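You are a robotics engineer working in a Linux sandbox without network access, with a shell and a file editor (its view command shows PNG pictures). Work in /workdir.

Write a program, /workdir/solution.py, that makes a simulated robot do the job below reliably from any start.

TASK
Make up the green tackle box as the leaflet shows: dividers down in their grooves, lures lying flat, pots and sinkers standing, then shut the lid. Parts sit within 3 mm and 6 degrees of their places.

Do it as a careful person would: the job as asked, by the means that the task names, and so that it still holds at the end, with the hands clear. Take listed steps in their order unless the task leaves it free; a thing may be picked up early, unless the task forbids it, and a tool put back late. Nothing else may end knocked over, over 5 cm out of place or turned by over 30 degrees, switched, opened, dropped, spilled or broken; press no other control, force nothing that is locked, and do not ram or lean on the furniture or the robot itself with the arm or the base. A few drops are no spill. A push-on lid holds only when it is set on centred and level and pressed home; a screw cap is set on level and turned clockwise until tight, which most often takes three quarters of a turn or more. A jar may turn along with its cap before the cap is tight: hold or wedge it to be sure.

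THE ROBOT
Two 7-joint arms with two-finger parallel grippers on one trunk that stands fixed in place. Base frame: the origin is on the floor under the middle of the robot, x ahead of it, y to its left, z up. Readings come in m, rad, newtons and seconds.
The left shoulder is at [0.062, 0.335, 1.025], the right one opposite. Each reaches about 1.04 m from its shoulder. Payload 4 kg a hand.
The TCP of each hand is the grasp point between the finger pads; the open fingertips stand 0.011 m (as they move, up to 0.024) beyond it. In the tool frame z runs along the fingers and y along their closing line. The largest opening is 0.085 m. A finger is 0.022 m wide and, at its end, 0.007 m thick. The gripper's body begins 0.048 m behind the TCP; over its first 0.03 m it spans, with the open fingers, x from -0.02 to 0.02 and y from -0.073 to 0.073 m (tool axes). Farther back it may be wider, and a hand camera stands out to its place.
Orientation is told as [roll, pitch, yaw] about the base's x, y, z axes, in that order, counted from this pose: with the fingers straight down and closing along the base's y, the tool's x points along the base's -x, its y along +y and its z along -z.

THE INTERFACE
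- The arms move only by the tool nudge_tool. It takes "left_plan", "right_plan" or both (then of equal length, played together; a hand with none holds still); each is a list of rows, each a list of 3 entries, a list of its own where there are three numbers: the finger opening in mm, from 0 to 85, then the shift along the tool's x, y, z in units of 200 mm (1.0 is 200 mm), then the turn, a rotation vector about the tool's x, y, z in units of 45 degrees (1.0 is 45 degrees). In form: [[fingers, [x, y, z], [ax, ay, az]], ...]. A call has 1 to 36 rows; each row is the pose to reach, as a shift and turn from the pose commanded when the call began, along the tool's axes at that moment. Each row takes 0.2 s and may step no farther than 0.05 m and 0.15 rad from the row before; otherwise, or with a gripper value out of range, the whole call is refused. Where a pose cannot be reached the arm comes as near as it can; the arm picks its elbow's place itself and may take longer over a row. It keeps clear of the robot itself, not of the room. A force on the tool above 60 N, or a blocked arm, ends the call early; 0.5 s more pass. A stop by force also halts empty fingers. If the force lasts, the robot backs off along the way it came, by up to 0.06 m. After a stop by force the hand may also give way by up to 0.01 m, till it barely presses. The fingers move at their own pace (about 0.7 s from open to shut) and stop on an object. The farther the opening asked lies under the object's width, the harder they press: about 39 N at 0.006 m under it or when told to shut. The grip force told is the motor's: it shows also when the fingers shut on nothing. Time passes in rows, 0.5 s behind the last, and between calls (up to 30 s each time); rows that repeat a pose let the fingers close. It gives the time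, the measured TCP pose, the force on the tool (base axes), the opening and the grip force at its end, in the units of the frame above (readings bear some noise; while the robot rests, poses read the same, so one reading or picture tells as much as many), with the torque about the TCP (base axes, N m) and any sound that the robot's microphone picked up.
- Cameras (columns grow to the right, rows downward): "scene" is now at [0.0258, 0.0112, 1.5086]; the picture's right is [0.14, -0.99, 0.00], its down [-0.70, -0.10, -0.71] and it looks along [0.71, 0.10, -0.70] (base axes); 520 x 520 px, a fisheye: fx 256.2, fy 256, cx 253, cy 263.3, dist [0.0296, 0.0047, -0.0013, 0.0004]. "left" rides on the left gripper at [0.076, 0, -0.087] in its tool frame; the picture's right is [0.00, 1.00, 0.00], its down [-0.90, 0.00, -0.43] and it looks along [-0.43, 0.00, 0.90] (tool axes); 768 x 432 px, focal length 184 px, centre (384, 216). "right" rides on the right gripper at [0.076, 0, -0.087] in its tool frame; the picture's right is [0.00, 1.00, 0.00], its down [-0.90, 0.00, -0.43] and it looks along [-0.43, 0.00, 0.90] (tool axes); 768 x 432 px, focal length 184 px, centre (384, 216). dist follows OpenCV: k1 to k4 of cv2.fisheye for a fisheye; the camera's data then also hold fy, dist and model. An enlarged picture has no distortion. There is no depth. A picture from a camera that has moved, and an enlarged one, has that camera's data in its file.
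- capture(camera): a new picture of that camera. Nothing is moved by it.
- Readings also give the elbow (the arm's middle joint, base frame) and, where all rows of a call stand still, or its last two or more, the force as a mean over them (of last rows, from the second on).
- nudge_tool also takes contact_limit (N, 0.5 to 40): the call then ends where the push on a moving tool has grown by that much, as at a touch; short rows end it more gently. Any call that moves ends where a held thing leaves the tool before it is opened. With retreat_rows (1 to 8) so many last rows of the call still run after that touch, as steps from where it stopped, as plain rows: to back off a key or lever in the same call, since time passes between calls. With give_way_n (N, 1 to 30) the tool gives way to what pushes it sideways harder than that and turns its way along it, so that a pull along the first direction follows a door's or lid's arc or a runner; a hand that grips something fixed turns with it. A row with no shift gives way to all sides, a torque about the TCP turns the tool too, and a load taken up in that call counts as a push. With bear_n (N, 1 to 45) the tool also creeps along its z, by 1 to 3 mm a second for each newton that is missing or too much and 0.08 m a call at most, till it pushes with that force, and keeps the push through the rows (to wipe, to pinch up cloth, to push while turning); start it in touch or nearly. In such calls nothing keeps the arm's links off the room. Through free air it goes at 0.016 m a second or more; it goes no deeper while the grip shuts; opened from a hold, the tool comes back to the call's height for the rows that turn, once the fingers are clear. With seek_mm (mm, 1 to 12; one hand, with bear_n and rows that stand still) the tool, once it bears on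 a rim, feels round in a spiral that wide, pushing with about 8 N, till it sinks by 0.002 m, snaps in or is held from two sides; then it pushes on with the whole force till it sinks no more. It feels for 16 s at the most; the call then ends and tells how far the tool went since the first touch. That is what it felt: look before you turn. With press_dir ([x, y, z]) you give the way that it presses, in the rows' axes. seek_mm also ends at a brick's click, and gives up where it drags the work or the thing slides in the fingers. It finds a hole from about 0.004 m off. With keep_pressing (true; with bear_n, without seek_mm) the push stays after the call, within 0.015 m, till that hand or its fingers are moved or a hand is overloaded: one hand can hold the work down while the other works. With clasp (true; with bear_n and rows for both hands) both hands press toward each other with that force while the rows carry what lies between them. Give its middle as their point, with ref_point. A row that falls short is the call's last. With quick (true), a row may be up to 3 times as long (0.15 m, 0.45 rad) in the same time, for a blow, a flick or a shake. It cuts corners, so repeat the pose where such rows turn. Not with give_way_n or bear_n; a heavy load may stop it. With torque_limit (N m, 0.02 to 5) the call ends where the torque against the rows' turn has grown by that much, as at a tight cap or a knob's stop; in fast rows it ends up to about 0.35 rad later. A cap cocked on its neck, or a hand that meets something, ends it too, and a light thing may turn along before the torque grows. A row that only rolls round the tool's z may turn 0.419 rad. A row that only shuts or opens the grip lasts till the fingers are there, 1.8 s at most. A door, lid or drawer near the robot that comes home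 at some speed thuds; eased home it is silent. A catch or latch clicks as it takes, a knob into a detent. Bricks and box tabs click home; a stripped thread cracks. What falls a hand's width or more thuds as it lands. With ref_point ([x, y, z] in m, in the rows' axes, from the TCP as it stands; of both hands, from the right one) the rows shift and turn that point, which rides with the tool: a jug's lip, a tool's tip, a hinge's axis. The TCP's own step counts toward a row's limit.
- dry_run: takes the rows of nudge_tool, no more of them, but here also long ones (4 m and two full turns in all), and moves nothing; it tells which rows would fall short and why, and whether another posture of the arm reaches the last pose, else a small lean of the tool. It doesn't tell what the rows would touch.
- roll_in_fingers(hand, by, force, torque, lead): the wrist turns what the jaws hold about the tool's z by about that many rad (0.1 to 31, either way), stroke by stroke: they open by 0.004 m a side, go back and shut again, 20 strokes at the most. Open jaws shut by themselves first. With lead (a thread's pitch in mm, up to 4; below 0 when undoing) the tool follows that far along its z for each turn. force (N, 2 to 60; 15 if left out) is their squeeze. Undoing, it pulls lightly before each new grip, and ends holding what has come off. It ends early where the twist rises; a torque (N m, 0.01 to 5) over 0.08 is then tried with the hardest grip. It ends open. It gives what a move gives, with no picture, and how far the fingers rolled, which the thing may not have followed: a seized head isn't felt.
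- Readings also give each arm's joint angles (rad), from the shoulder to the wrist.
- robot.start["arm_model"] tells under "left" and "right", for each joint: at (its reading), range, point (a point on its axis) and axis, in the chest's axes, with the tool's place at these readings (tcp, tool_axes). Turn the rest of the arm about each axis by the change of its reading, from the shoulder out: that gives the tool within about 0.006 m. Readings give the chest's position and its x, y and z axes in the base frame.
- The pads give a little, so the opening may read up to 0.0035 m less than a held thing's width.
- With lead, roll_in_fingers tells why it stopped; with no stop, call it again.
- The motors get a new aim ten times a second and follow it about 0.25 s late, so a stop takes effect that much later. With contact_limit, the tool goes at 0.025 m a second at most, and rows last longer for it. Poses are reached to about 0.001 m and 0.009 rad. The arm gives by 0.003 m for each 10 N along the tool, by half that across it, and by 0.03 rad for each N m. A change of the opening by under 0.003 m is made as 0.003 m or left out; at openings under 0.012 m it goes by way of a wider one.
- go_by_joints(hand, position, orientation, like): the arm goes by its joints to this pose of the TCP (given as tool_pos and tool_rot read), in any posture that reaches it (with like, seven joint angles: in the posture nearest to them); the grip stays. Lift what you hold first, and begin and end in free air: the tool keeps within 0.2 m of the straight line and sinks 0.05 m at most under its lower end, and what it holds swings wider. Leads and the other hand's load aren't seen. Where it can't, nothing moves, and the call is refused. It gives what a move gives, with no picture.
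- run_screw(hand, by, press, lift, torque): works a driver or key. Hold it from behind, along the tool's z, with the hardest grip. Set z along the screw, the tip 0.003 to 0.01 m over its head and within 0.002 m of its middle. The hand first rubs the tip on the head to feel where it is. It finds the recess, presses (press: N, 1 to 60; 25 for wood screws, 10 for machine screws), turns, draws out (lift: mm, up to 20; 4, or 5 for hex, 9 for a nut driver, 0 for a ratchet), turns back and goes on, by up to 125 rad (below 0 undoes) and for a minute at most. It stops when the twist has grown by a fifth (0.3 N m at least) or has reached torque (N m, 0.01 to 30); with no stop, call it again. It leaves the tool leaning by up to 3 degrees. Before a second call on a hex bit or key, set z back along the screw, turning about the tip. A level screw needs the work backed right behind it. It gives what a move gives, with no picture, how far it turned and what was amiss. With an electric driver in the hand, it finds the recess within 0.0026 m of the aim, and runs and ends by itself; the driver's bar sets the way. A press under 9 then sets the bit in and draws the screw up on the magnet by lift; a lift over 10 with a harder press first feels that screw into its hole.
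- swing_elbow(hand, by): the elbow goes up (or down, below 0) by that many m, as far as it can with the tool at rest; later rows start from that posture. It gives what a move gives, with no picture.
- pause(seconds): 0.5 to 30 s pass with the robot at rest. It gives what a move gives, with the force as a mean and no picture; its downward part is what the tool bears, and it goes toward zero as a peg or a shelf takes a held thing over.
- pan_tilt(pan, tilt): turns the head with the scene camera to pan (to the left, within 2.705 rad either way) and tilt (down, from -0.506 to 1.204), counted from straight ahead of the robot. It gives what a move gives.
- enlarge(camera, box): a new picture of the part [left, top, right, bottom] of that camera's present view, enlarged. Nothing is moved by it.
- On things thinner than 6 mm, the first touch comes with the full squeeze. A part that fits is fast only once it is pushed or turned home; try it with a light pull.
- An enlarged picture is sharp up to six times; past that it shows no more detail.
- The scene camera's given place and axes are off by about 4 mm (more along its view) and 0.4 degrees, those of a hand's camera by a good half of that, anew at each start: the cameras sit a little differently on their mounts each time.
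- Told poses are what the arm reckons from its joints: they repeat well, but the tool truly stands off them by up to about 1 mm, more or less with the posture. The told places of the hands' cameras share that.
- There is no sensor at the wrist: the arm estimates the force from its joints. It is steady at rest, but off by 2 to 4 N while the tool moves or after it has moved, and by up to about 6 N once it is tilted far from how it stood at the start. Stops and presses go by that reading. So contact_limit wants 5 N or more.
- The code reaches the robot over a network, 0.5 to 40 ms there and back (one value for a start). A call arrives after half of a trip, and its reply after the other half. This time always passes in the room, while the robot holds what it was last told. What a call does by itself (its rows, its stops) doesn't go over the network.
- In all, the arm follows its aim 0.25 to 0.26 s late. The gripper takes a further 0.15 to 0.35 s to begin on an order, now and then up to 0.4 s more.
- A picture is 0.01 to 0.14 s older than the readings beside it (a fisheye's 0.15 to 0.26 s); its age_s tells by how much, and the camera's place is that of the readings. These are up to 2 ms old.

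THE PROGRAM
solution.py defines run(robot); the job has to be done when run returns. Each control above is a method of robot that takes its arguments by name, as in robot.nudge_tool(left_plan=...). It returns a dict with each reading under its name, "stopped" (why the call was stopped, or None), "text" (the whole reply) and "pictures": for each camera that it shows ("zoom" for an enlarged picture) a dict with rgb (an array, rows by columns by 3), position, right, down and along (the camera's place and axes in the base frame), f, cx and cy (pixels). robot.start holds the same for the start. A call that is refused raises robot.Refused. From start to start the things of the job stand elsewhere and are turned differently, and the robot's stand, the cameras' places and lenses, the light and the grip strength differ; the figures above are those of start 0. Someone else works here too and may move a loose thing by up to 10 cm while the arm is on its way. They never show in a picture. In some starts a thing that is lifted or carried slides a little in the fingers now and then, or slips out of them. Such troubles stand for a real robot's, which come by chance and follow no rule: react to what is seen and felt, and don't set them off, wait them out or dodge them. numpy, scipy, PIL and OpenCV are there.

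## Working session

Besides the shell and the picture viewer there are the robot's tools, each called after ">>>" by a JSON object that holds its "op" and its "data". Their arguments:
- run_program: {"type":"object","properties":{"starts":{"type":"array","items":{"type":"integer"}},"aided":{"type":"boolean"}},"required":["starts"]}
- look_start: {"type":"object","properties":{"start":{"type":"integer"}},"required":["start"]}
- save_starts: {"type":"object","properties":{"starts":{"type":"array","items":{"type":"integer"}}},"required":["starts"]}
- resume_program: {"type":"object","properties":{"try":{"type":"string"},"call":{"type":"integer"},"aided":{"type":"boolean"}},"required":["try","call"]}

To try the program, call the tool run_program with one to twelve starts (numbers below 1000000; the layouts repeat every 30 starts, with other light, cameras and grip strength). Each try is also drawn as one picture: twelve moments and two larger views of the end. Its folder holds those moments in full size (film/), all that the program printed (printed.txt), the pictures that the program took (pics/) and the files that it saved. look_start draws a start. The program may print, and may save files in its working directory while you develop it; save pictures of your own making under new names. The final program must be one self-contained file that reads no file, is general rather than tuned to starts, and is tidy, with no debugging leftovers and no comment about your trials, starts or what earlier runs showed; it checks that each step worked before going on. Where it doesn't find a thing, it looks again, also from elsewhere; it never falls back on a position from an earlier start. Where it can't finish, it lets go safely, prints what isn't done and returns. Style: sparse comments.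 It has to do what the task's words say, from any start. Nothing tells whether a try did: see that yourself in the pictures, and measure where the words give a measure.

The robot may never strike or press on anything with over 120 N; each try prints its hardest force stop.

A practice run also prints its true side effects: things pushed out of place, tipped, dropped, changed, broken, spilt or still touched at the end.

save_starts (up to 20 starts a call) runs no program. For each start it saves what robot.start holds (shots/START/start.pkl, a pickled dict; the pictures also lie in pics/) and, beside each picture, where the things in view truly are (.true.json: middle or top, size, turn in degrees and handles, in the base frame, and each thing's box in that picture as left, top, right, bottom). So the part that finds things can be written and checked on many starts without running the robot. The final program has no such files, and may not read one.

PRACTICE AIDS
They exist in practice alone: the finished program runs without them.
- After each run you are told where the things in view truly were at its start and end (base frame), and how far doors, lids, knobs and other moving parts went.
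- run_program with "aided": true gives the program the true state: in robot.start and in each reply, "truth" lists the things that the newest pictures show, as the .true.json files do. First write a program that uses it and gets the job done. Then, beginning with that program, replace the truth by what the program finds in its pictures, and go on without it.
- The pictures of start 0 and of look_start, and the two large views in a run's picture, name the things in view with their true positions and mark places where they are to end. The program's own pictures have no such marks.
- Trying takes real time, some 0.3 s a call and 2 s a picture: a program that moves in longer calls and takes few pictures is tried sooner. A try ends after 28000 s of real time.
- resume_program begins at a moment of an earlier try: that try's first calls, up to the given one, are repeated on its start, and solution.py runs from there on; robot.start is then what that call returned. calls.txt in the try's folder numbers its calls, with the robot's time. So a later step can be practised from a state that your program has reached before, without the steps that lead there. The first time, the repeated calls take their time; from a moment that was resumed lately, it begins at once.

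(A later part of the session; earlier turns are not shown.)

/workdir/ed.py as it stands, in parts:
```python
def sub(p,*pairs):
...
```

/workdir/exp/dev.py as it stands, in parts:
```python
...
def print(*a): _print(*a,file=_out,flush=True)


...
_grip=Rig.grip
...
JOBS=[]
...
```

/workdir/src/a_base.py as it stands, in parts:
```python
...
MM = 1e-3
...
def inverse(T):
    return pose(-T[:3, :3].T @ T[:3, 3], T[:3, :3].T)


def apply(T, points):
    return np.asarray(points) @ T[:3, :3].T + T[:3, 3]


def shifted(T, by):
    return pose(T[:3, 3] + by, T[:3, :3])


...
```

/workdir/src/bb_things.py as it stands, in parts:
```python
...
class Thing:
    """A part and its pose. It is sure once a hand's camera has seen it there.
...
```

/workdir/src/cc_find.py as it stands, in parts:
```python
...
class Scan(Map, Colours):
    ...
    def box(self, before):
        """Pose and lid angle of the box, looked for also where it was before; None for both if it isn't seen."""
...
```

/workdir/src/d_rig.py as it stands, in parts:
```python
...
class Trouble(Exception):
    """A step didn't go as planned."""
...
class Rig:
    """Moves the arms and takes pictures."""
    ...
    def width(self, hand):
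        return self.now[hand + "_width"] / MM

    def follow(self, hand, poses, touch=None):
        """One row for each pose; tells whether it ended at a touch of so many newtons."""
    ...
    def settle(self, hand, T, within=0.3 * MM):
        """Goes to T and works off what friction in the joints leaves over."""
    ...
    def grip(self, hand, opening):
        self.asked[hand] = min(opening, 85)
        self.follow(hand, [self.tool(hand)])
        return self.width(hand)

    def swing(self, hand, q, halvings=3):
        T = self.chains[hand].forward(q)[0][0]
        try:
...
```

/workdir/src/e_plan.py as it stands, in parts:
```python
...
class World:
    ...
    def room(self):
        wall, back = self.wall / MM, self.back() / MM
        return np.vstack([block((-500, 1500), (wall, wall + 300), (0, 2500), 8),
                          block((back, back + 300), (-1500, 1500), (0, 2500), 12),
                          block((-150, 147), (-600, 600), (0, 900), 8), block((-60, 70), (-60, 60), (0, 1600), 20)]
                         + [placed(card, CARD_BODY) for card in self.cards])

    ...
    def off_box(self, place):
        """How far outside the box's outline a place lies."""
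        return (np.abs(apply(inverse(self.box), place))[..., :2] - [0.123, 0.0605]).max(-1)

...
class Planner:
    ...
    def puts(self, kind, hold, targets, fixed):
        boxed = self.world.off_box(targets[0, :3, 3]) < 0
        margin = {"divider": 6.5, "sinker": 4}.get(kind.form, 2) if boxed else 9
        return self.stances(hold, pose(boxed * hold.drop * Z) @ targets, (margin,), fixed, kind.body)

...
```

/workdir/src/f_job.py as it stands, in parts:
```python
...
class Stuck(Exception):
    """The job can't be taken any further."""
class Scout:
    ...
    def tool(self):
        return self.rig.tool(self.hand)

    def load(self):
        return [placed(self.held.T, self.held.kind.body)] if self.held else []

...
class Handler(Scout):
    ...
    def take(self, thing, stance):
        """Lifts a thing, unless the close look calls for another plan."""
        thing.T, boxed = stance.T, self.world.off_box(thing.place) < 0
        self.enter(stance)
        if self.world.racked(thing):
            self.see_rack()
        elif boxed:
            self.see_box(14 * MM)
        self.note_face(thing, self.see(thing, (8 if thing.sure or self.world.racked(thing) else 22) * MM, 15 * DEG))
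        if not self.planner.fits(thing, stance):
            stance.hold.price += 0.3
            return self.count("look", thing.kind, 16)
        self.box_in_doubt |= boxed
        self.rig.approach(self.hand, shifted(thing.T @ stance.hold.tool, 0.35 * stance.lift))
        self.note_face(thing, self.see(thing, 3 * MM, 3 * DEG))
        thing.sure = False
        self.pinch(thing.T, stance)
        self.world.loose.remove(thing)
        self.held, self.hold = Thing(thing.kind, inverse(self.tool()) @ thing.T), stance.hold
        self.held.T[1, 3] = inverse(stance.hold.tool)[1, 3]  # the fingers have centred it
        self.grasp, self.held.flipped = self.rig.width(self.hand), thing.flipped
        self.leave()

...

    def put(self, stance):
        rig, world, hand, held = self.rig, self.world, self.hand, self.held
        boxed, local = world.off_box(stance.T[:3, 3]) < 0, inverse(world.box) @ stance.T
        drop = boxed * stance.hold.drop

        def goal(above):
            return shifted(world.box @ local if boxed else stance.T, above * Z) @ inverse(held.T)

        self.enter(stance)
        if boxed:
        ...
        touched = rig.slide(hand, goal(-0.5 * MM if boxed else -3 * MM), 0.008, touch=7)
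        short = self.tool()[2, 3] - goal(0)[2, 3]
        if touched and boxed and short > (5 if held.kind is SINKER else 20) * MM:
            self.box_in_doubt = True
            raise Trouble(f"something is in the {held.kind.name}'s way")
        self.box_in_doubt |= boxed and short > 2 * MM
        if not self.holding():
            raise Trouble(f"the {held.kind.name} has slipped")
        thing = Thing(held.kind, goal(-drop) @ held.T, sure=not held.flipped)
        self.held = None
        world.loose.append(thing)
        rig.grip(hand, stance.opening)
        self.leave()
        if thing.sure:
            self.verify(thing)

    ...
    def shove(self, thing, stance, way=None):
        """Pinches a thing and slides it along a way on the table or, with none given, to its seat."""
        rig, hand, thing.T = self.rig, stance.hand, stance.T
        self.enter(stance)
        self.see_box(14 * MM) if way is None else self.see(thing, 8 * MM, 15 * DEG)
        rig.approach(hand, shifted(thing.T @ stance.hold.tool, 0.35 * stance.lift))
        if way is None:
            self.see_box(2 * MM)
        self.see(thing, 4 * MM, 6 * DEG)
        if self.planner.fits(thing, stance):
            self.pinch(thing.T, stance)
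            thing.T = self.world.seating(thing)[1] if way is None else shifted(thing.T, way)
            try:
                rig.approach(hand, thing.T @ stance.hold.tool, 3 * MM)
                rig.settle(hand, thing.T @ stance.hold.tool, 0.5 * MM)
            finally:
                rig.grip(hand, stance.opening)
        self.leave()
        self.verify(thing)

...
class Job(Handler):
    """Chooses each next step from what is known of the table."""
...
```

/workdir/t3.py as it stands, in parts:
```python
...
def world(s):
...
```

View /workdir/v.png

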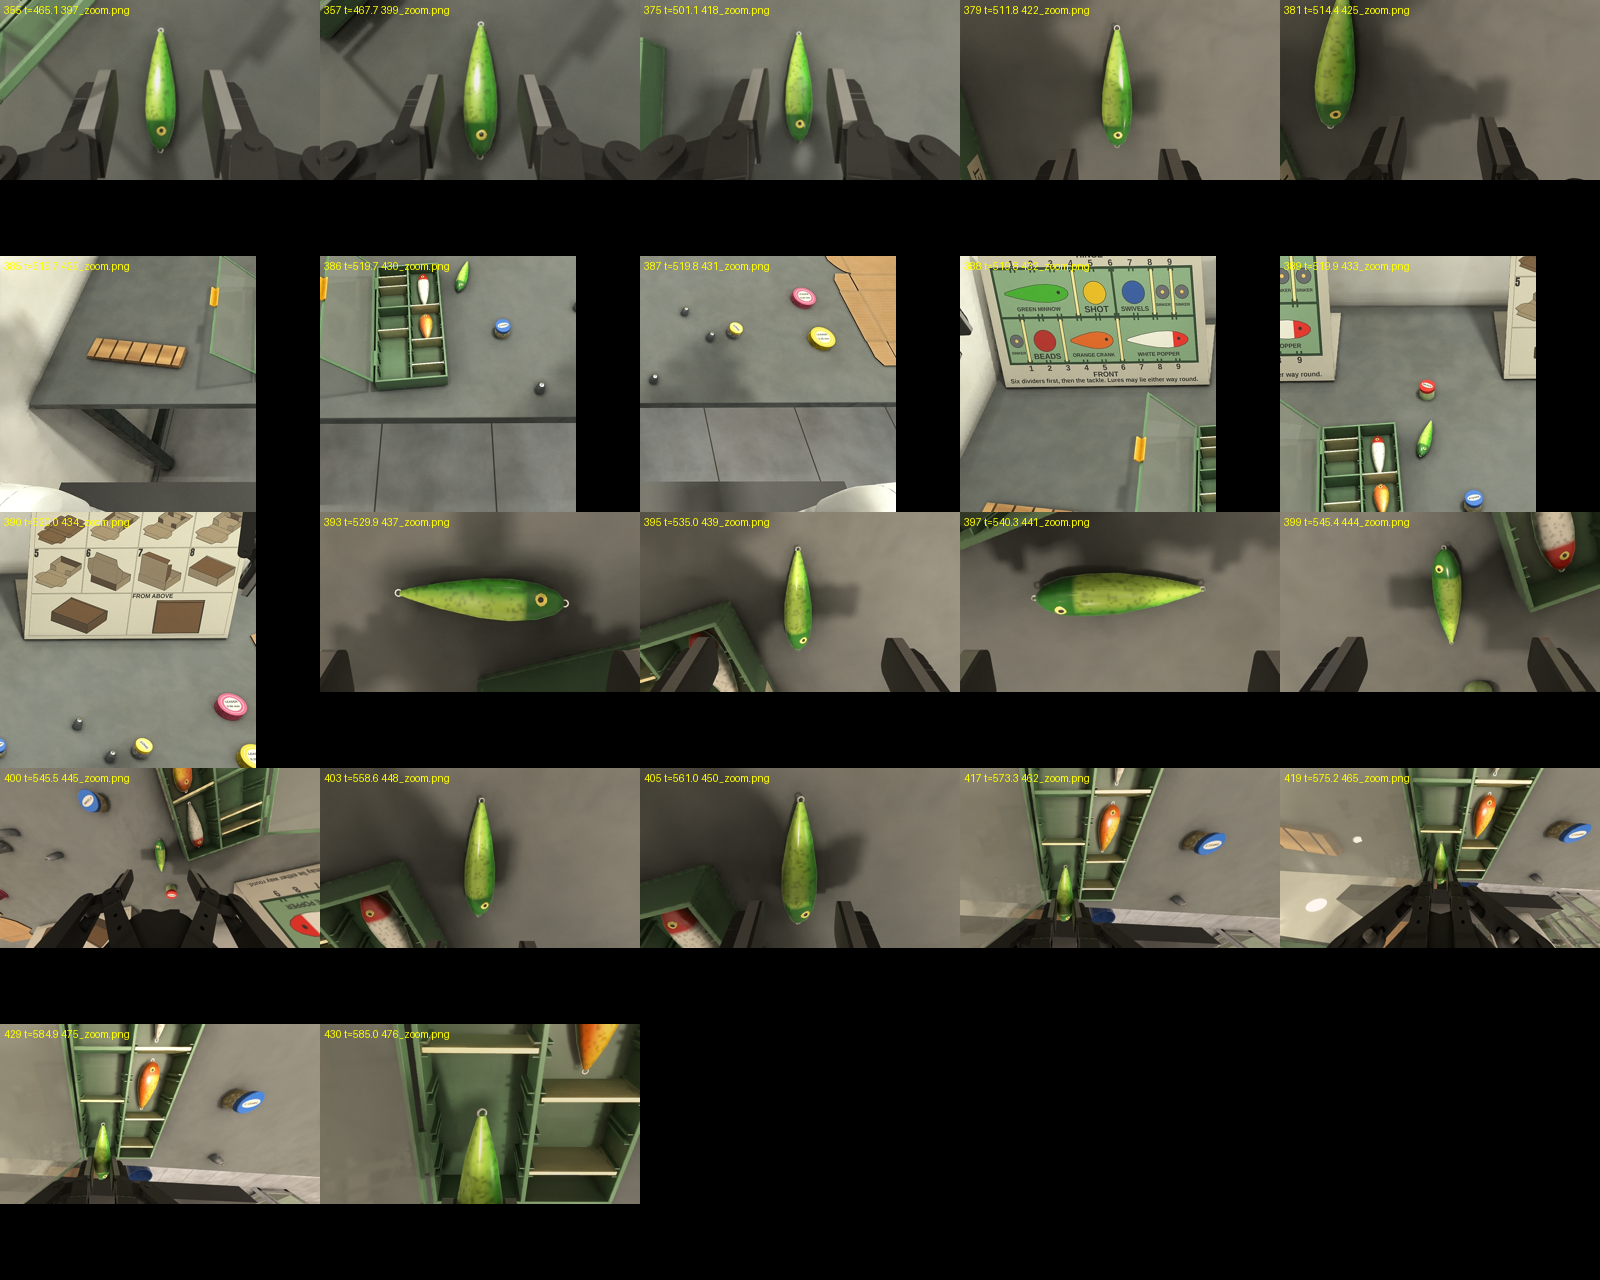

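```bash
cd /workdir && cat b.sh build.py; cat > solution.py <<'E'
import numpy as np
def show(tag,r):
    print(tag,{k:np.round(v,4).tolist() for k,v in r.items() if any(s in k for s in('width','grip_force','_force','tool_pos','tool_rot','torque')) and k.startswith(H)}, r.get('stopped'))
def run(robot):
    global H
    s=robot.start
    H='left' if s['left_tool_pos'][2]<s['right_tool_pos'][2] else 'right'
    show('start',s)
    tr=robot.capture(camera=H).get('truth')
    for t in tr or []:
        if 'lure' in t['name'] or 'tackle box' in t['name']: print(t['name'],np.round(t['centre'],4),t['yaw'],t.get('tilt'),t.get('size'))
    def go(w,z=0,n=1):
        r=robot.nudge_tool(**{H+'_plan':[[w,[0,0,-z/200*(k+1)/n],[0,0,0]] for k in range(n)]}); show(f'w{w} z{z}',r); return r
    w={'left':26,'right':22}[H]
    go(w); 
    r=robot.pause(seconds=1); show('pause',r)
    for z in (8,8,9):
        go(w,z)
        tr=robot.capture(camera=H).get('truth')
        for t in tr or []:
            if 'lure' in t['name'] or 'tackle box' in t['name']: print('   ',t['name'],np.round(t['centre'],4),t['yaw'],t.get('tilt'))
    go(w+3)
    tr=robot.capture(camera=H).get('truth')
    for t in tr or []:
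        if 'lure' in t['name'] or 'tackle box' in t['name']: print('   ',t['name'],np.round(t['centre'],4),t['yaw'],t.get('tilt'))
E
cp solution.py exp/rel.py
```

```text
python /workdir/build.py a_base b_arm bb_things c_see cc_find cd_stray d_rig e_plan f_job "$@"
import sys
parts=sys.argv[1:]
open('/workdir/solution.py','w').write(''.join(open(p if '/' in p else f'/workdir/src/{p}.py').read() for p in parts))
```

>>> {"op": "resume_program", "data": {"try": "069_start308", "call": 425, "aided": true}}

```text
start 308: the program ran to its end; ended at 588 s after 11 calls; force stops 0; side effects: none; picture: runs/070_start308/film.png
truly, at the start (base frame, m): green tackle box middle [0.48, 0.077, 0.757], turned 5.0 degrees; box divider middle [0.425, 0.478, 0.761], turned -97.0 degrees; box divider middle [0.421, 0.444, 0.761], turned -97.0 degrees; box divider middle [0.417, 0.41, 0.761], turned -97.0 degrees; box divider middle [0.413, 0.377, 0.761], turned -97.0 degrees; box divider middle [0.408, 0.343, 0.761], turned -97.0 degrees; box divider middle [0.404, 0.309, 0.761], turned -97.0 degrees; green minnow lure middle [0.55, 0.243, 0.748], turned 43.0 degrees; white popper lure middle [0.632, 0.293, 0.748], turned 107.0 degrees; orange crank lure middle [0.607, 0.407, 0.748], turned -71.0 degrees; yellow shot pot middle [0.464, -0.343, 0.753], turned 29.0 degrees; blue swivel pot middle [0.466, -0.094, 0.753], turned 102.0 degrees; red bead pot middle [0.698, -0.028, 0.753], turned -116.0 degrees; bell sinker middle [0.451, -0.288, 0.753], turned -51.0 degrees; bell sinker middle [0.352, -0.15, 0.753], turned -22.0 degrees; bell sinker middle [0.518, -0.243, 0.753], turned 117.0 degrees
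truly, at the end (base frame, m): green tackle box middle [0.48, 0.077, 0.757], turned 5.0 degrees; box divider middle [0.454, 0.104, 0.759], turned -175.0 degrees; box divider middle [0.55, 0.113, 0.759], turned -175.0 degrees; box divider middle [0.573, 0.115, 0.759], turned -175.0 degrees; box divider middle [0.387, 0.04, 0.759], turned -175.0 degrees; box divider middle [0.435, 0.043, 0.759], turned -175.0 degrees; box divider middle [0.507, 0.05, 0.759], turned -175.0 degrees; green minnow lure middle [0.405, 0.1, 0.751], turned -176.0 degrees; white popper lure middle [0.555, 0.054, 0.752], turned 4.0 degrees; orange crank lure middle [0.471, 0.047, 0.752], turned 5.0 degrees; yellow shot pot middle [0.464, -0.343, 0.753], turned 29.0 degrees; blue swivel pot middle [0.466, -0.094, 0.753], turned 102.0 degrees; red bead pot middle [0.698, -0.028, 0.753], turned -116.0 degrees; bell sinker middle [0.451, -0.288, 0.753], turned -51.0 degrees; bell sinker middle [0.352, -0.15, 0.753], turned -22.0 degrees; bell sinker middle [0.518, -0.243, 0.753], turned 117.0 degrees
ht_tool_rot': [0.001, -0.206, -3.053], 'right_force': [1.7, 0.9, 1.9], 'right_torque': [-0.01, 0.1, 0.02], 'right_width': 0.0199, 'right_grip_force': 29.5} None
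green tackle box [0.48  0.077 0.757] 5.0 0 [0.246, 0.121, 0.034]
green minnow lure [0.405 0.1   0.751] -176.0 25 [0.078, 0.02, 0.016]
white popper lure [0.555 0.054 0.752] 4.0 3 [0.078, 0.022, 0.017]
orange crank lure [0.471 0.047 0.752] 5.0 3 [0.054, 0.024, 0.017]
w22 z0 {'right_tool_pos': [0.396, 0.1007, 0.772], 'right_tool_rot': [0.001, -0.206, -3.054], 'right_force': [1.6, 0.8, 1.5], 'right_torque': [-0.01, 0.06, 0.01], 'right_width': 0.0204, 'right_grip_force': 3.2} None
pause {'right_tool_pos': [0.396, 0.1008, 0.772], 'right_tool_rot': [0.001, -0.206, -3.054], 'right_force': [1.7, 0.8, 1.8], 'right_torque': [0.0, 0.05, 0.01], 'right_width': 0.0228, 'right_grip_force': 0.0} None
w22 z8 {'right_tool_pos': [0.398, 0.1008, 0.7795], 'right_tool_rot': [0.0, -0.206, -3.054], 'right_force': [1.5, 1.2, 1.3], 'right_torque': [-0.05, 0.09, 0.02], 'right_width': 0.0228, 'right_grip_force': 0.0} None
    green tackle box [0.48  0.077 0.757] 5.0 0
    green minnow lure [0.405 0.1   0.751] -176.0 25
    white popper lure [0.555 0.054 0.752] 4.0 3
    orange crank lure [0.471 0.047 0.752] 5.0 3
w22 z8 {'right_tool_pos': [0.3997, 0.1009, 0.7875], 'right_tool_rot': [0.001, -0.206, -3.054], 'right_force': [1.0, 1.3, 1.7], 'right_torque': [-0.07, 0.02, 0.08], 'right_width': 0.0228, 'right_grip_force': 0.1} None
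    green tackle box [0.48  0.077 0.757] 5.0 0
    green minnow lure [0.405 0.1   0.751] -176.0 25
    white popper lure [0.555 0.054 0.752] 4.0 3
    orange crank lure [0.471 0.047 0.752] 5.0 3
w22 z9 {'right_tool_pos': [0.4013, 0.1013, 0.7964], 'right_tool_rot': [0.001, -0.206, -3.054], 'right_force': [0.9, -0.6, 1.8], 'right_torque': [0.16, -0.02, -0.04], 'right_width': 0.0228, 'right_grip_force': 0.1} None
    green tackle box [0.48  0.077 0.757] 5.0 0
    green minnow lure [0.405 0.1   0.751] -176.0 25
    white popper lure [0.555 0.054 0.752] 4.0 3
    orange crank lure [0.471 0.047 0.752] 5.0 3
w25 z0 {'right_tool_pos': [0.4012, 0.1015, 0.7964], 'right_tool_rot': [0.001, -0.206, -3.054], 'right_force': [0.8, -0.6, 1.9], 'right_torque': [0.17, 0.0, -0.04], 'right_width': 0.026, 'right_grip_force': 0.1} None
    green tackle box [0.48  0.077 0.757] 5.0 0
    green minnow lure [0.405 0.1   0.751] -176.0 25
    white popper lure [0.555 0.054 0.752] 4.0 3
    orange crank lure [0.471 0.047 0.752] 5.0 3
```

>>> {"op": "resume_program", "data": {"try": "069_start302", "call": 391, "aided": true}}

```text
start 302: the program ran to its end; ended at 536 s after 11 calls; force stops 0; side effects: tb base is still touched; picture: runs/071_start302/film.png
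truly, at the start (base frame, m): green tackle box middle [0.656, 0.035, 0.757], turned 32.0 degrees; box divider middle [0.463, 0.284, 0.761], turned -88.0 degrees; box divider middle [0.464, 0.25, 0.761], turned -88.0 degrees; box divider middle [0.465, 0.216, 0.761], turned -88.0 degrees; box divider middle [0.466, 0.182, 0.761], turned -88.0 degrees; box divider middle [0.468, 0.148, 0.761], turned -88.0 degrees; box divider middle [0.469, 0.114, 0.761], turned -88.0 degrees; green minnow lure middle [0.581, 0.288, 0.748], turned -71.0 degrees; white popper lure middle [0.668, 0.398, 0.748], turned -78.0 degrees; orange crank lure middle [0.514, 0.379, 0.748], turned 11.0 degrees; yellow shot pot middle [0.729, -0.177, 0.753], turned -101.0 degrees; blue swivel pot middle [0.599, -0.144, 0.753], turned -121.0 degrees; red bead pot middle [0.738, -0.372, 0.753], turned 35.0 degrees; bell sinker middle [0.537, -0.193, 0.753], turned -71.0 degrees; bell sinker middle [0.492, -0.187, 0.753], turned -102.0 degrees; bell sinker middle [0.765, -0.326, 0.753], turned 90.0 degrees
truly, at the end (base frame, m): green tackle box middle [0.617, 0.032, 0.757], turned 31.0 degrees; box divider middle [0.653, 0.019, 0.759], turned -149.0 degrees; box divider middle [0.663, 0.095, 0.759], turned -149.0 degrees; box divider middle [0.581, 0.045, 0.759], turned -149.0 degrees; box divider middle [0.683, 0.107, 0.759], turned -149.0 degrees; box divider middle [0.551, -0.044, 0.759], turned 31.0 degrees; box divider middle [0.592, -0.018, 0.759], turned 31.0 degrees; green minnow lure middle [0.584, 0.29, 0.747], turned -71.0 degrees; white popper lure middle [0.668, 0.398, 0.748], turned -78.0 degrees; orange crank lure middle [0.618, 0.002, 0.752], turned 34.0 degrees; yellow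 shot pot middle [0.729, -0.177, 0.753], turned -101.0 degrees; blue swivel pot middle [0.599, -0.144, 0.753], turned -121.0 degrees; red bead pot middle [0.738, -0.372, 0.753], turned 35.0 degrees; bell sinker middle [0.537, -0.193, 0.753], turned -71.0 degrees; bell sinker middle [0.492, -0.187, 0.753], turned -102.0 degrees; bell sinker middle [0.765, -0.326, 0.753], turned 90.0 degrees
7724], 'left_tool_rot': [0.007, -0.005, -2.58], 'left_force': [-0.8, 1.3, 3.9], 'left_torque': [0.06, -0.38, -0.07], 'left_width': 0.0241, 'left_grip_force': 25.9} None
green tackle box [0.612 0.035 0.757] 32.0 0 [0.246, 0.121, 0.034]
green minnow lure [0.584 0.29  0.747] -71.0 25 [0.078, 0.02, 0.016]
white popper lure [0.668 0.398 0.748] -78.0 3 [0.078, 0.022, 0.017]
orange crank lure [0.619 0.004 0.753] 32.0 2 [0.054, 0.024, 0.017]
w26 z0 {'left_tool_pos': [0.6193, 0.0046, 0.7724], 'left_tool_rot': [0.007, -0.003, -2.58], 'left_force': [-0.6, 0.9, 3.2], 'left_torque': [-0.16, -0.5, -0.07], 'left_width': 0.0241, 'left_grip_force': 0.1} None
pause {'left_tool_pos': [0.6193, 0.0046, 0.7724], 'left_tool_rot': [0.007, -0.003, -2.58], 'left_force': [-0.4, 0.6, 3.1], 'left_torque': [-0.1, -0.56, -0.03], 'left_width': 0.0241, 'left_grip_force': 0.0} None
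w26 z8 {'left_tool_pos': [0.6188, 0.0049, 0.7778], 'left_tool_rot': [0.01, -0.005, -2.58], 'left_force': [-2.0, 0.5, -2.9], 'left_torque': [-0.02, -0.39, -0.11], 'left_width': 0.0241, 'left_grip_force': 0.1} None
    green tackle box [0.612 0.035 0.762] 32.0 0
    green minnow lure [0.584 0.29  0.747] -71.0 25
    white popper lure [0.668 0.398 0.748] -78.0 3
    orange crank lure [0.619 0.004 0.758] 31.0 3
w26 z8 {'left_tool_pos': [0.6191, 0.0047, 0.7862], 'left_tool_rot': [0.012, -0.005, -2.58], 'left_force': [-1.3, 0.0, -3.8], 'left_torque': [-0.05, -0.4, 0.01], 'left_width': 0.0241, 'left_grip_force': 0.1} None
    green tackle box [0.612 0.035 0.771] 32.0 0
    green minnow lure [0.584 0.29  0.747] -71.0 25
    white popper lure [0.668 0.398 0.748] -78.0 3
    orange crank lure [0.619 0.004 0.766] 31.0 3
w26 z9 {'left_tool_pos': [0.6187, 0.0048, 0.7953], 'left_tool_rot': [0.01, -0.005, -2.58], 'left_force': [-0.2, 0.6, -3.2], 'left_torque': [-0.26, -0.34, -0.18], 'left_width': 0.0241, 'left_grip_force': 0.1} None
    green tackle box [0.612 0.035 0.779] 32.0 0
    green minnow lure [0.584 0.29  0.747] -71.0 25
    white popper lure [0.668 0.398 0.748] -78.0 3
    orange crank lure [0.618 0.004 0.775] 31.0 3
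w29 z0 {'left_tool_pos': [0.619, 0.0046, 0.7962], 'left_tool_rot': [0.004, 0.0, -2.579], 'left_force': [-1.0, 0.5, 0.9], 'left_torque': [-0.21, -0.13, 0.07], 'left_width': 0.0292, 'left_grip_force': 0.0} None
    green tackle box [0.617 0.032 0.757] 31.0 0
    green minnow lure [0.584 0.29  0.747] -71.0 25
    white popper lure [0.668 0.398 0.748] -78.0 3
    orange crank lure [0.618 0.003 0.753] 34.0 1
```

```bash
cd /workdir && sh b.sh && cat > t120.py <<'E'
import pickle,glob,collections,numpy as np
S=collections.defaultdict(list)
for f in sorted(glob.glob('runs/06[0-8]_*/log.pkl')):
    try: L=pickle.load(open(f,'rb'))
    except Exception as e: continue
    last=None
    for e in L:
        if 'by' not in e or e['cam']=='scene': continue
        h=e['cam']; w=e['read'][h+'_width']*1000
        if e['by'][:2]==['see_box','put']: last=w
        if e['by'][:3]==['see_box','verify','put'] and last is not None:
            S[e['tag']].append((last,w,e['read'][h+'_grip_force'],f.split('/')[1],e['n'])); last=None
for k,v in S.items():
    a=np.array([x[:3] for x in v]); d=a[:,1]-a[:,0]
    print(k,len(v),'held',np.percentile(a[:,0],[0,5,50,95,100]).round(1),'open',np.percentile(a[:,1],[0,2,5,50,95,100]).round(1),'d',np.percentile(d,[0,2,5,50,100]).round(1))
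    for x in sorted(v,key=lambda x:x[1]-x[0])[:4]: print('    ',np.round(x[:3],1),x[3:])
E
python t120.py
```

```text
divider 136 held [2.2 2.3 2.4 2.5 2.6] open [ 9.9  9.9  9.9 10.  10.1 10.1] d [7.3 7.3 7.4 7.6 7.8]
     [2.6 9.9 0.1] ('068_start241', 168)
     [2.6 9.9 0.1] ('068_start241', 204)
     [2.6 9.9 0. ] ('068_start241', 242)
     [2.6 9.9 0. ] ('068_start241', 272)
orange crank 21 held [23.9 23.9 24.  24.1 24.2] open [25.5 25.5 25.6 26.3 26.5 26.9] d [1.5 1.5 1.5 2.2 2.9]
     [24.1 25.6  0.1] ('064_start234', 276)
     [24.2 25.7  0. ] ('064_start235', 422)
     [24.1 25.6  0. ] ('068_start224', 369)
     [23.9 25.5  0.1] ('064_start242', 375)
white popper 22 held [21.5 21.5 21.6 22.1 22.1] open [22.9 23.2 23.5 23.8 24.8 25. ] d [1.3 1.4 1.5 2.1 3.2]
     [21.6 22.9  0. ] ('068_start264', 576)
     [22.  23.5  0. ] ('064_start223', 307)
     [22.1 23.7  0. ] ('064_start211', 292)
     [22.  23.6  0. ] ('068_start225', 301)
green minnow 22 held [19.4 19.5 19.7 20.1 20.1] open [21.5 21.5 21.5 21.6 22.4 22.5] d [1.4 1.5 1.6 2.  3. ]
     [20.1 21.5  0.2] ('064_start222', 312)
     [20.1 21.7  0. ] ('064_start237', 339)
     [20.  21.6  0. ] ('064_start242', 447)
     [20.  21.6  0.1] ('064_start246', 346)
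yellow shot pot 21 held [27.3 27.5 27.7 28.  28. ] open [29.4 29.4 29.5 29.6 30.4 30.5] d [1.5 1.5 1.5 1.9 3. ]
     [28.  29.5  0.1] ('064_start221', 383)
     [28.  29.5  0.1] ('068_start276', 390)
     [27.9 29.5  0. ] ('064_start237', 373)
     [28.  29.6  0.2] ('068_start231', 359)
blue swivel pot 22 held [27.2 27.5 28.  28.1 28.1] open [29.4 29.4 29.5 29.6 30.4 30.4] d [1.4 1.4 1.5 1.7 3.2]
     [28.1 29.5  0.1] ('064_start234', 450)
     [28.1 29.6  0. ] ('064_start211', 400)
     [28.  29.5  0. ] ('064_start221', 416)
     [28.  29.5  0. ] ('064_start223', 458)
sinker 73 held [15.8 16.  16.4 16.5 16.6] open [19.8 19.9 19.9 20.1 20.5 20.5] d [3.5 3.5 3.5 3.9 4.7]
     [16.5 20.   0.1] ('064_start223', 546)
     [16.4 19.9  0.1] ('064_start235', 790)
     [16.4 19.9  0. ] ('064_start235', 822)
     [16.4 19.9  0. ] ('064_start235', 852)
red bead pot 21 held [27.5 27.5 27.6 28.1 28.2] open [29.4 29.4 29.5 29.6 30.4 30.4] d [1.2 1.3 1.5 2.  2.8]
     [28.2 29.4  0.1] ('068_start241', 521)
     [28.1 29.6  0.1] ('064_start235', 757)
     [27.9 29.6  0.1] ('068_start224', 623)
     [27.7 29.5  0.1] ('064_start234', 479)
```

```bash
cd /workdir && cat > solution.py <<'E'
import numpy as np
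def show(tag,r):
    print(tag,*[np.round(np.array(r[H+k])*s,1) for k,s in (('_width',1000),('_grip_force',1),('_force',1),('_tool_pos',1000))], r.get('stopped'))
def run(robot):
    global H
    s=robot.start
    H='left' if s['left_tool_pos'][2]<s['right_tool_pos'][2] else 'right'
    def tr():
        print('    ',*[(np.round(t['centre'],4).tolist(),t['yaw'],t.get('tilt')) for t in robot.capture(camera=H).get('truth') if ('crank' if H=='left' else 'minnow') in t['name'] or 'tackle box' in t['name']])
    def go(w,z=0,n=1,x=0):
        r=robot.nudge_tool(**{H+'_plan':[[w,[x/200*(k+1)/n,0,-z/200*(k+1)/n],[0,0,0]] for k in range(n)]}); show(f'w{w} z{z} x{x}',r); return r
    if H=='right':
        go(22); go(22,25,4); tr(); show('p',robot.pause(seconds=1)); tr(); return
    go(26); show('p',robot.pause(seconds=.5))
    go(18.5); tr()
    go(18.5,x=-1.5); tr()
    go(26); show('p',robot.pause(seconds=.5)); tr()
    go(26,25,4); tr()
E
cp solution.py exp/rel.py
```

```text
(no output)
```

>>> {"op": "resume_program", "data": {"try": "069_start308", "call": 425, "aided": true}}

```text
start 308: the program crashed; ended at 584 s after 3 calls; force stops 0; side effects: tb minnow is still touched; picture: runs/072_start308/film.png
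truly, at the start (base frame, m): green tackle box middle [0.48, 0.077, 0.757], turned 5.0 degrees; box divider middle [0.425, 0.478, 0.761], turned -97.0 degrees; box divider middle [0.421, 0.444, 0.761], turned -97.0 degrees; box divider middle [0.417, 0.41, 0.761], turned -97.0 degrees; box divider middle [0.413, 0.377, 0.761], turned -97.0 degrees; box divider middle [0.408, 0.343, 0.761], turned -97.0 degrees; box divider middle [0.404, 0.309, 0.761], turned -97.0 degrees; green minnow lure middle [0.55, 0.243, 0.748], turned 43.0 degrees; white popper lure middle [0.632, 0.293, 0.748], turned 107.0 degrees; orange crank lure middle [0.607, 0.407, 0.748], turned -71.0 degrees; yellow shot pot middle [0.464, -0.343, 0.753], turned 29.0 degrees; blue swivel pot middle [0.466, -0.094, 0.753], turned 102.0 degrees; red bead pot middle [0.698, -0.028, 0.753], turned -116.0 degrees; bell sinker middle [0.451, -0.288, 0.753], turned -51.0 degrees; bell sinker middle [0.352, -0.15, 0.753], turned -22.0 degrees; bell sinker middle [0.518, -0.243, 0.753], turned 117.0 degrees
truly, at the end (base frame, m): green tackle box middle [0.48, 0.077, 0.757], turned 5.0 degrees; box divider middle [0.454, 0.105, 0.759], turned -175.0 degrees; box divider middle [0.55, 0.113, 0.759], turned -175.0 degrees; box divider middle [0.573, 0.115, 0.759], turned -175.0 degrees; box divider middle [0.387, 0.041, 0.759], turned -175.0 degrees; box divider middle [0.435, 0.044, 0.759], turned -175.0 degrees; box divider middle [0.507, 0.05, 0.759], turned -175.0 degrees; green minnow lure middle [0.41, 0.1, 0.776], turned -176.0 degrees; white popper lure middle [0.555, 0.054, 0.752], turned 4.0 degrees; orange crank lure middle [0.471, 0.047, 0.752], turned 5.0 degrees; yellow shot pot middle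 [0.464, -0.343, 0.753], turned 29.0 degrees; blue swivel pot middle [0.466, -0.094, 0.753], turned 102.0 degrees; red bead pot middle [0.698, -0.028, 0.753], turned -116.0 degrees; bell sinker middle [0.352, -0.15, 0.753], turned -22.0 degrees; tackle box lid middle [0.472, 0.177, 0.825], turned to 125.0 degrees (shut 0.0, open 125.0); divider holder middle [0.415, 0.399, 0.747], turned -97.0 degrees
truly, parts that move: tackle box lid turns from 0 (shut) to 125 (open) degrees: 125 at the start, 125 to 125 on the way, 125 at the end
w22 z0 x0 20.4 6.1 [1.7 1.  1.1] [396.  100.9 772. ] None
w22 z25 x0 20.4 6.3 [ 0.6  0.9 -0.2] [401.4 100.5 797. ] None
Traceback (most recent call last):
  File "solution.py", line 13, in run
    go(22); go(22,25,4); tr(); show('p',robot.pause(seconds=1)); tr(); return
                         ~~^^
  File "solution.py", line 9, in tr
    print('    ',*[(np.round(t['centre'],4).tolist(),t['yaw'],t.get('tilt')) for t in robot.capture(camera=H).get('truth') if ('crank' if H=='left' else 'minnow') in t['name'] or 'tackle box' in t['name']])
                                                     ~^^^^^^^
KeyError: 'yaw'
```

>>> {"op": "resume_program", "data": {"try": "069_start302", "call": 391, "aided": true}}

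```text
start 302: the program ran to its end; ended at 538 s after 11 calls; force stops 0; side effects: none; picture: runs/073_start302/film.png
truly, at the start (base frame, m): green tackle box middle [0.656, 0.035, 0.757], turned 32.0 degrees; box divider middle [0.463, 0.284, 0.761], turned -88.0 degrees; box divider middle [0.464, 0.25, 0.761], turned -88.0 degrees; box divider middle [0.465, 0.216, 0.761], turned -88.0 degrees; box divider middle [0.466, 0.182, 0.761], turned -88.0 degrees; box divider middle [0.468, 0.148, 0.761], turned -88.0 degrees; box divider middle [0.469, 0.114, 0.761], turned -88.0 degrees; green minnow lure middle [0.581, 0.288, 0.748], turned -71.0 degrees; white popper lure middle [0.668, 0.398, 0.748], turned -78.0 degrees; orange crank lure middle [0.514, 0.379, 0.748], turned 11.0 degrees; yellow shot pot middle [0.729, -0.177, 0.753], turned -101.0 degrees; blue swivel pot middle [0.599, -0.144, 0.753], turned -121.0 degrees; red bead pot middle [0.738, -0.372, 0.753], turned 35.0 degrees; bell sinker middle [0.537, -0.193, 0.753], turned -71.0 degrees; bell sinker middle [0.492, -0.187, 0.753], turned -102.0 degrees; bell sinker middle [0.765, -0.326, 0.753], turned 90.0 degrees
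truly, at the end (base frame, m): green tackle box middle [0.612, 0.035, 0.757], turned 32.0 degrees; box divider middle [0.648, 0.023, 0.759], turned -148.0 degrees; box divider middle [0.657, 0.099, 0.759], turned -148.0 degrees; box divider middle [0.576, 0.047, 0.759], turned -148.0 degrees; box divider middle [0.678, 0.111, 0.759], turned -148.0 degrees; box divider middle [0.546, -0.041, 0.759], turned 32.0 degrees; box divider middle [0.587, -0.016, 0.759], turned 32.0 degrees; green minnow lure middle [0.584, 0.29, 0.747], turned -71.0 degrees; white popper lure middle [0.668, 0.398, 0.748], turned -78.0 degrees; orange crank lure middle [0.619, 0.004, 0.752], turned 31.0 degrees; yellow shot pot middle [0.729, -0.177, 0.753], turned -101.0 degrees; blue swivel pot middle [0.599, -0.144, 0.753], turned -121.0 degrees; red bead pot middle [0.738, -0.372, 0.753], turned 35.0 degrees; bell sinker middle [0.537, -0.193, 0.753], turned -71.0 degrees; bell sinker middle [0.492, -0.187, 0.753], turned -102.0 degrees; bell sinker middle [0.765, -0.326, 0.753], turned 90.0 degrees
w26 z0 x0 24.1 0.0 [-0.3  0.4  3.4] [619.3   4.6 772.4] None
p 24.1 0.1 [-0.7  1.   4.4] [619.3   4.6 772.4] None
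w18.5 z0 x0 24.1 22.7 [-0.7  0.9  4.1] [619.3   4.6 772.4] None
     ([0.612, 0.035, 0.757], 32.0, 0) ([0.619, 0.004, 0.752], 31.0, 3)
w18.5 z0 x-1.5 24.1 22.3 [0.6 1.9 3.8] [619.2   4.5 772.4] None
     ([0.612, 0.035, 0.757], 32.0, 0) ([0.619, 0.004, 0.752], 31.0, 3)
w26 z0 x0 25.6 0.1 [-0.6  1.4  1.3] [618.    3.6 771.1] None
p 25.6 0.0 [-0.6  1.3  1.3] [618.1   3.6 771.5] None
     ([0.612, 0.035, 0.757], 32.0, 0) ([0.619, 0.004, 0.752], 31.0, 3)
w26 z25 x0 25.6 0.0 [-0.7  1.  -0.3] [617.6   3.6 795.9] None
     ([0.612, 0.035, 0.757], 32.0, 0) ([0.619, 0.004, 0.752], 31.0, 3)
```

```bash
cd /workdir && cat > /tmp/e.py <<'E'
import sys; sys.path.insert(0,'/workdir')
from ed import sub
sub('src/d_rig.py',
('''        self.asked[hand] = min(opening, 85)
        self.follow(hand, [self.tool(hand)])
        return self.width(hand)
''','''        self.asked[hand] = min(opening, 85)
        self.follow(hand, [self.tool(hand)])
        if self.width(hand) < self.asked[hand] - 0.8:  # the row may end before the fingers have opened
            self.now = self.robot.pause(seconds=1)
        return self.width(hand)
'''))
sub('src/e_plan.py',
('''{"divider": 6.5, "sinker": 4}.get(kind.form, 2) if boxed''','''{"divider": 6.5, "lure": 3.5, "pot": 2, "sinker": 4}[kind.form] if boxed'''))
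sub('src/f_job.py',
('''        self.held.T[1, 3] = inverse(stance.hold.tool)[1, 3]  # the fingers have centred it
''','''        centred = [0, 1] if thing.kind.form == "lure" else [1]  # along a lure, the ribs leave the fingers less play than it has
        self.held.T[centred, 3] = inverse(stance.hold.tool)[centred, 3]
'''),
('''    def put(self, stance):
''','''    def let_go(self, T, opening):
        """Opens the fingers, which are meant to be at T. Wedged at the box's ribs they would lift it, so they feel for room."""
        rig, hand, squeeze = self.rig, self.hand, self.rig.asked[self.hand]
        for shift in (0, 1.5, -1.5, 3, -3, 0):
            if rig.grip(hand, opening) > opening - 1.15:
                return
            rig.grip(hand, squeeze)
            way = (T - self.tool())[:3, 3] * [1, 1, 0] + shift * MM * self.world.box[:3, 0]
            rig.settle(hand, shifted(self.tool(), way), 0.6 * MM)
        raise Trouble("the fingers have no room to open")

    def put(self, stance):
'''),
('''        thing = Thing(held.kind, goal(-drop) @ held.T, sure=not held.flipped)
        self.held = None
        world.loose.append(thing)
        rig.grip(hand, stance.opening)
''','''        self.let_go(goal(0), stance.opening)
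        thing = Thing(held.kind, goal(-drop) @ held.T, sure=not held.flipped)
        self.held = None
        world.loose.append(thing)
'''),
('''                rig.settle(hand, thing.T @ stance.hold.tool, 0.5 * MM)
            finally:
''','''                rig.settle(hand, thing.T @ stance.hold.tool, 0.5 * MM)
                self.let_go(thing.T @ stance.hold.tool, stance.opening)
            finally:
'''))
E
python /tmp/e.py; cat > t121.py <<'E'
import pickle,glob,collections,numpy as np
S=collections.Counter()
for f in sorted(glob.glob('runs/06[0-8]_*/log.pkl')):
    try: L=pickle.load(open(f,'rb'))
    except Exception as e: continue
    for e in L:
        if 'by' not in e or e['cam']=='scene': continue
        h=e['cam']; w=e['read'][h+'_width']*1000
        if 'verify' in e['by'] and e['by'][0]=='see' and e['by'][1]!='verify' or e['by'][:2]==['see','verify']: S[e['tag'][:7],round(w,1)]+=1
for k in sorted({k for k,_ in S}): print(k,sorted((w,n) for (kk,w),n in S.items() if kk==k))
E
python t121.py; grep -h " put " runs/06[48]_*/log.txt | awk '{print $6,$7}' | sort | uniq -c
```

```text
blue sw [(29.4, 1), (29.5, 6), (29.6, 7), (29.7, 3), (30.0, 3), (30.4, 2), (36.3, 2), (36.9, 1)]
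divider [(9.9, 56), (10.0, 50), (10.1, 30), (12.0, 7), (12.1, 1), (38.8, 1), (63.9, 2), (64.0, 7)]
red bea [(29.4, 1), (29.5, 4), (29.6, 10), (29.7, 2), (30.4, 4), (36.4, 1), (36.5, 1)]
sinker [(19.8, 1), (19.9, 7), (20.0, 20), (20.1, 11), (20.2, 3), (20.3, 8), (20.4, 11), (20.5, 12), (23.2, 2), (23.7, 1), (23.9, 2), (25.1, 2), (25.3, 1)]
yellow  [(29.4, 1), (29.5, 4), (29.6, 9), (29.7, 4), (30.1, 1), (30.4, 1), (30.5, 1), (36.4, 1)]
      5 w14.5 o23.5
      3 w16 o25
     71 w16.3 o20.3
      1 w16.3 o25.3
      9 w2.5 o11.5
    141 w2.5 o9.0
     22 w20 o22
      2 w20 o29
     22 w22 o24
     12 w22 o31
     21 w24 o26
     24 w24 o33
      6 w27.5 o36.5
     65 w28 o30
      2 w29.5 o38.5
      8 w55 o64
```

```bash
cd /workdir && cat > exp/x.py <<'E'


_put=Job.put
DONE=set()
def put(self,stance):
    k=self.held.kind
    if k.form=='lure' and self.world.off_box(stance.T[:3,3])<0 and k not in DONE:
        DONE.add(k); d=np.random.default_rng(int(abs(self.world.box[0,3])*1e4)+len(DONE)).choice([-2.2,-1.6,1.6,2.2]); print('   inject',d); self.held.T[0,3]+=d*MM
    return _put(self,stance)
Job.put=put
_g2=Rig.grip
def grip(self,hand,opening):
    f=sys._getframe(1).f_code.co_name
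    r=_grip(self,hand,opening)
    if f=='let_go': print(f"      let_go {opening:.1f}->{r:.1f} {self.now[hand+'_grip_force']:.0f}N",np.round(self.now[hand+'_force']),np.round(apply(inverse(JOBS[-1].world.box),self.tool(hand)[:3,3])/MM,1))
    return r
Rig.grip=grip
_step2=Job.step
def step(self):
    if all(s in self.world.packed for s in range(9)) or self.rig.robot.last['t']>800: raise Stuck('done')
    return _step2(self)
Job.step=step
E
sh b.sh exp/dev.py exp/x.py
```

```text
(no output)
```

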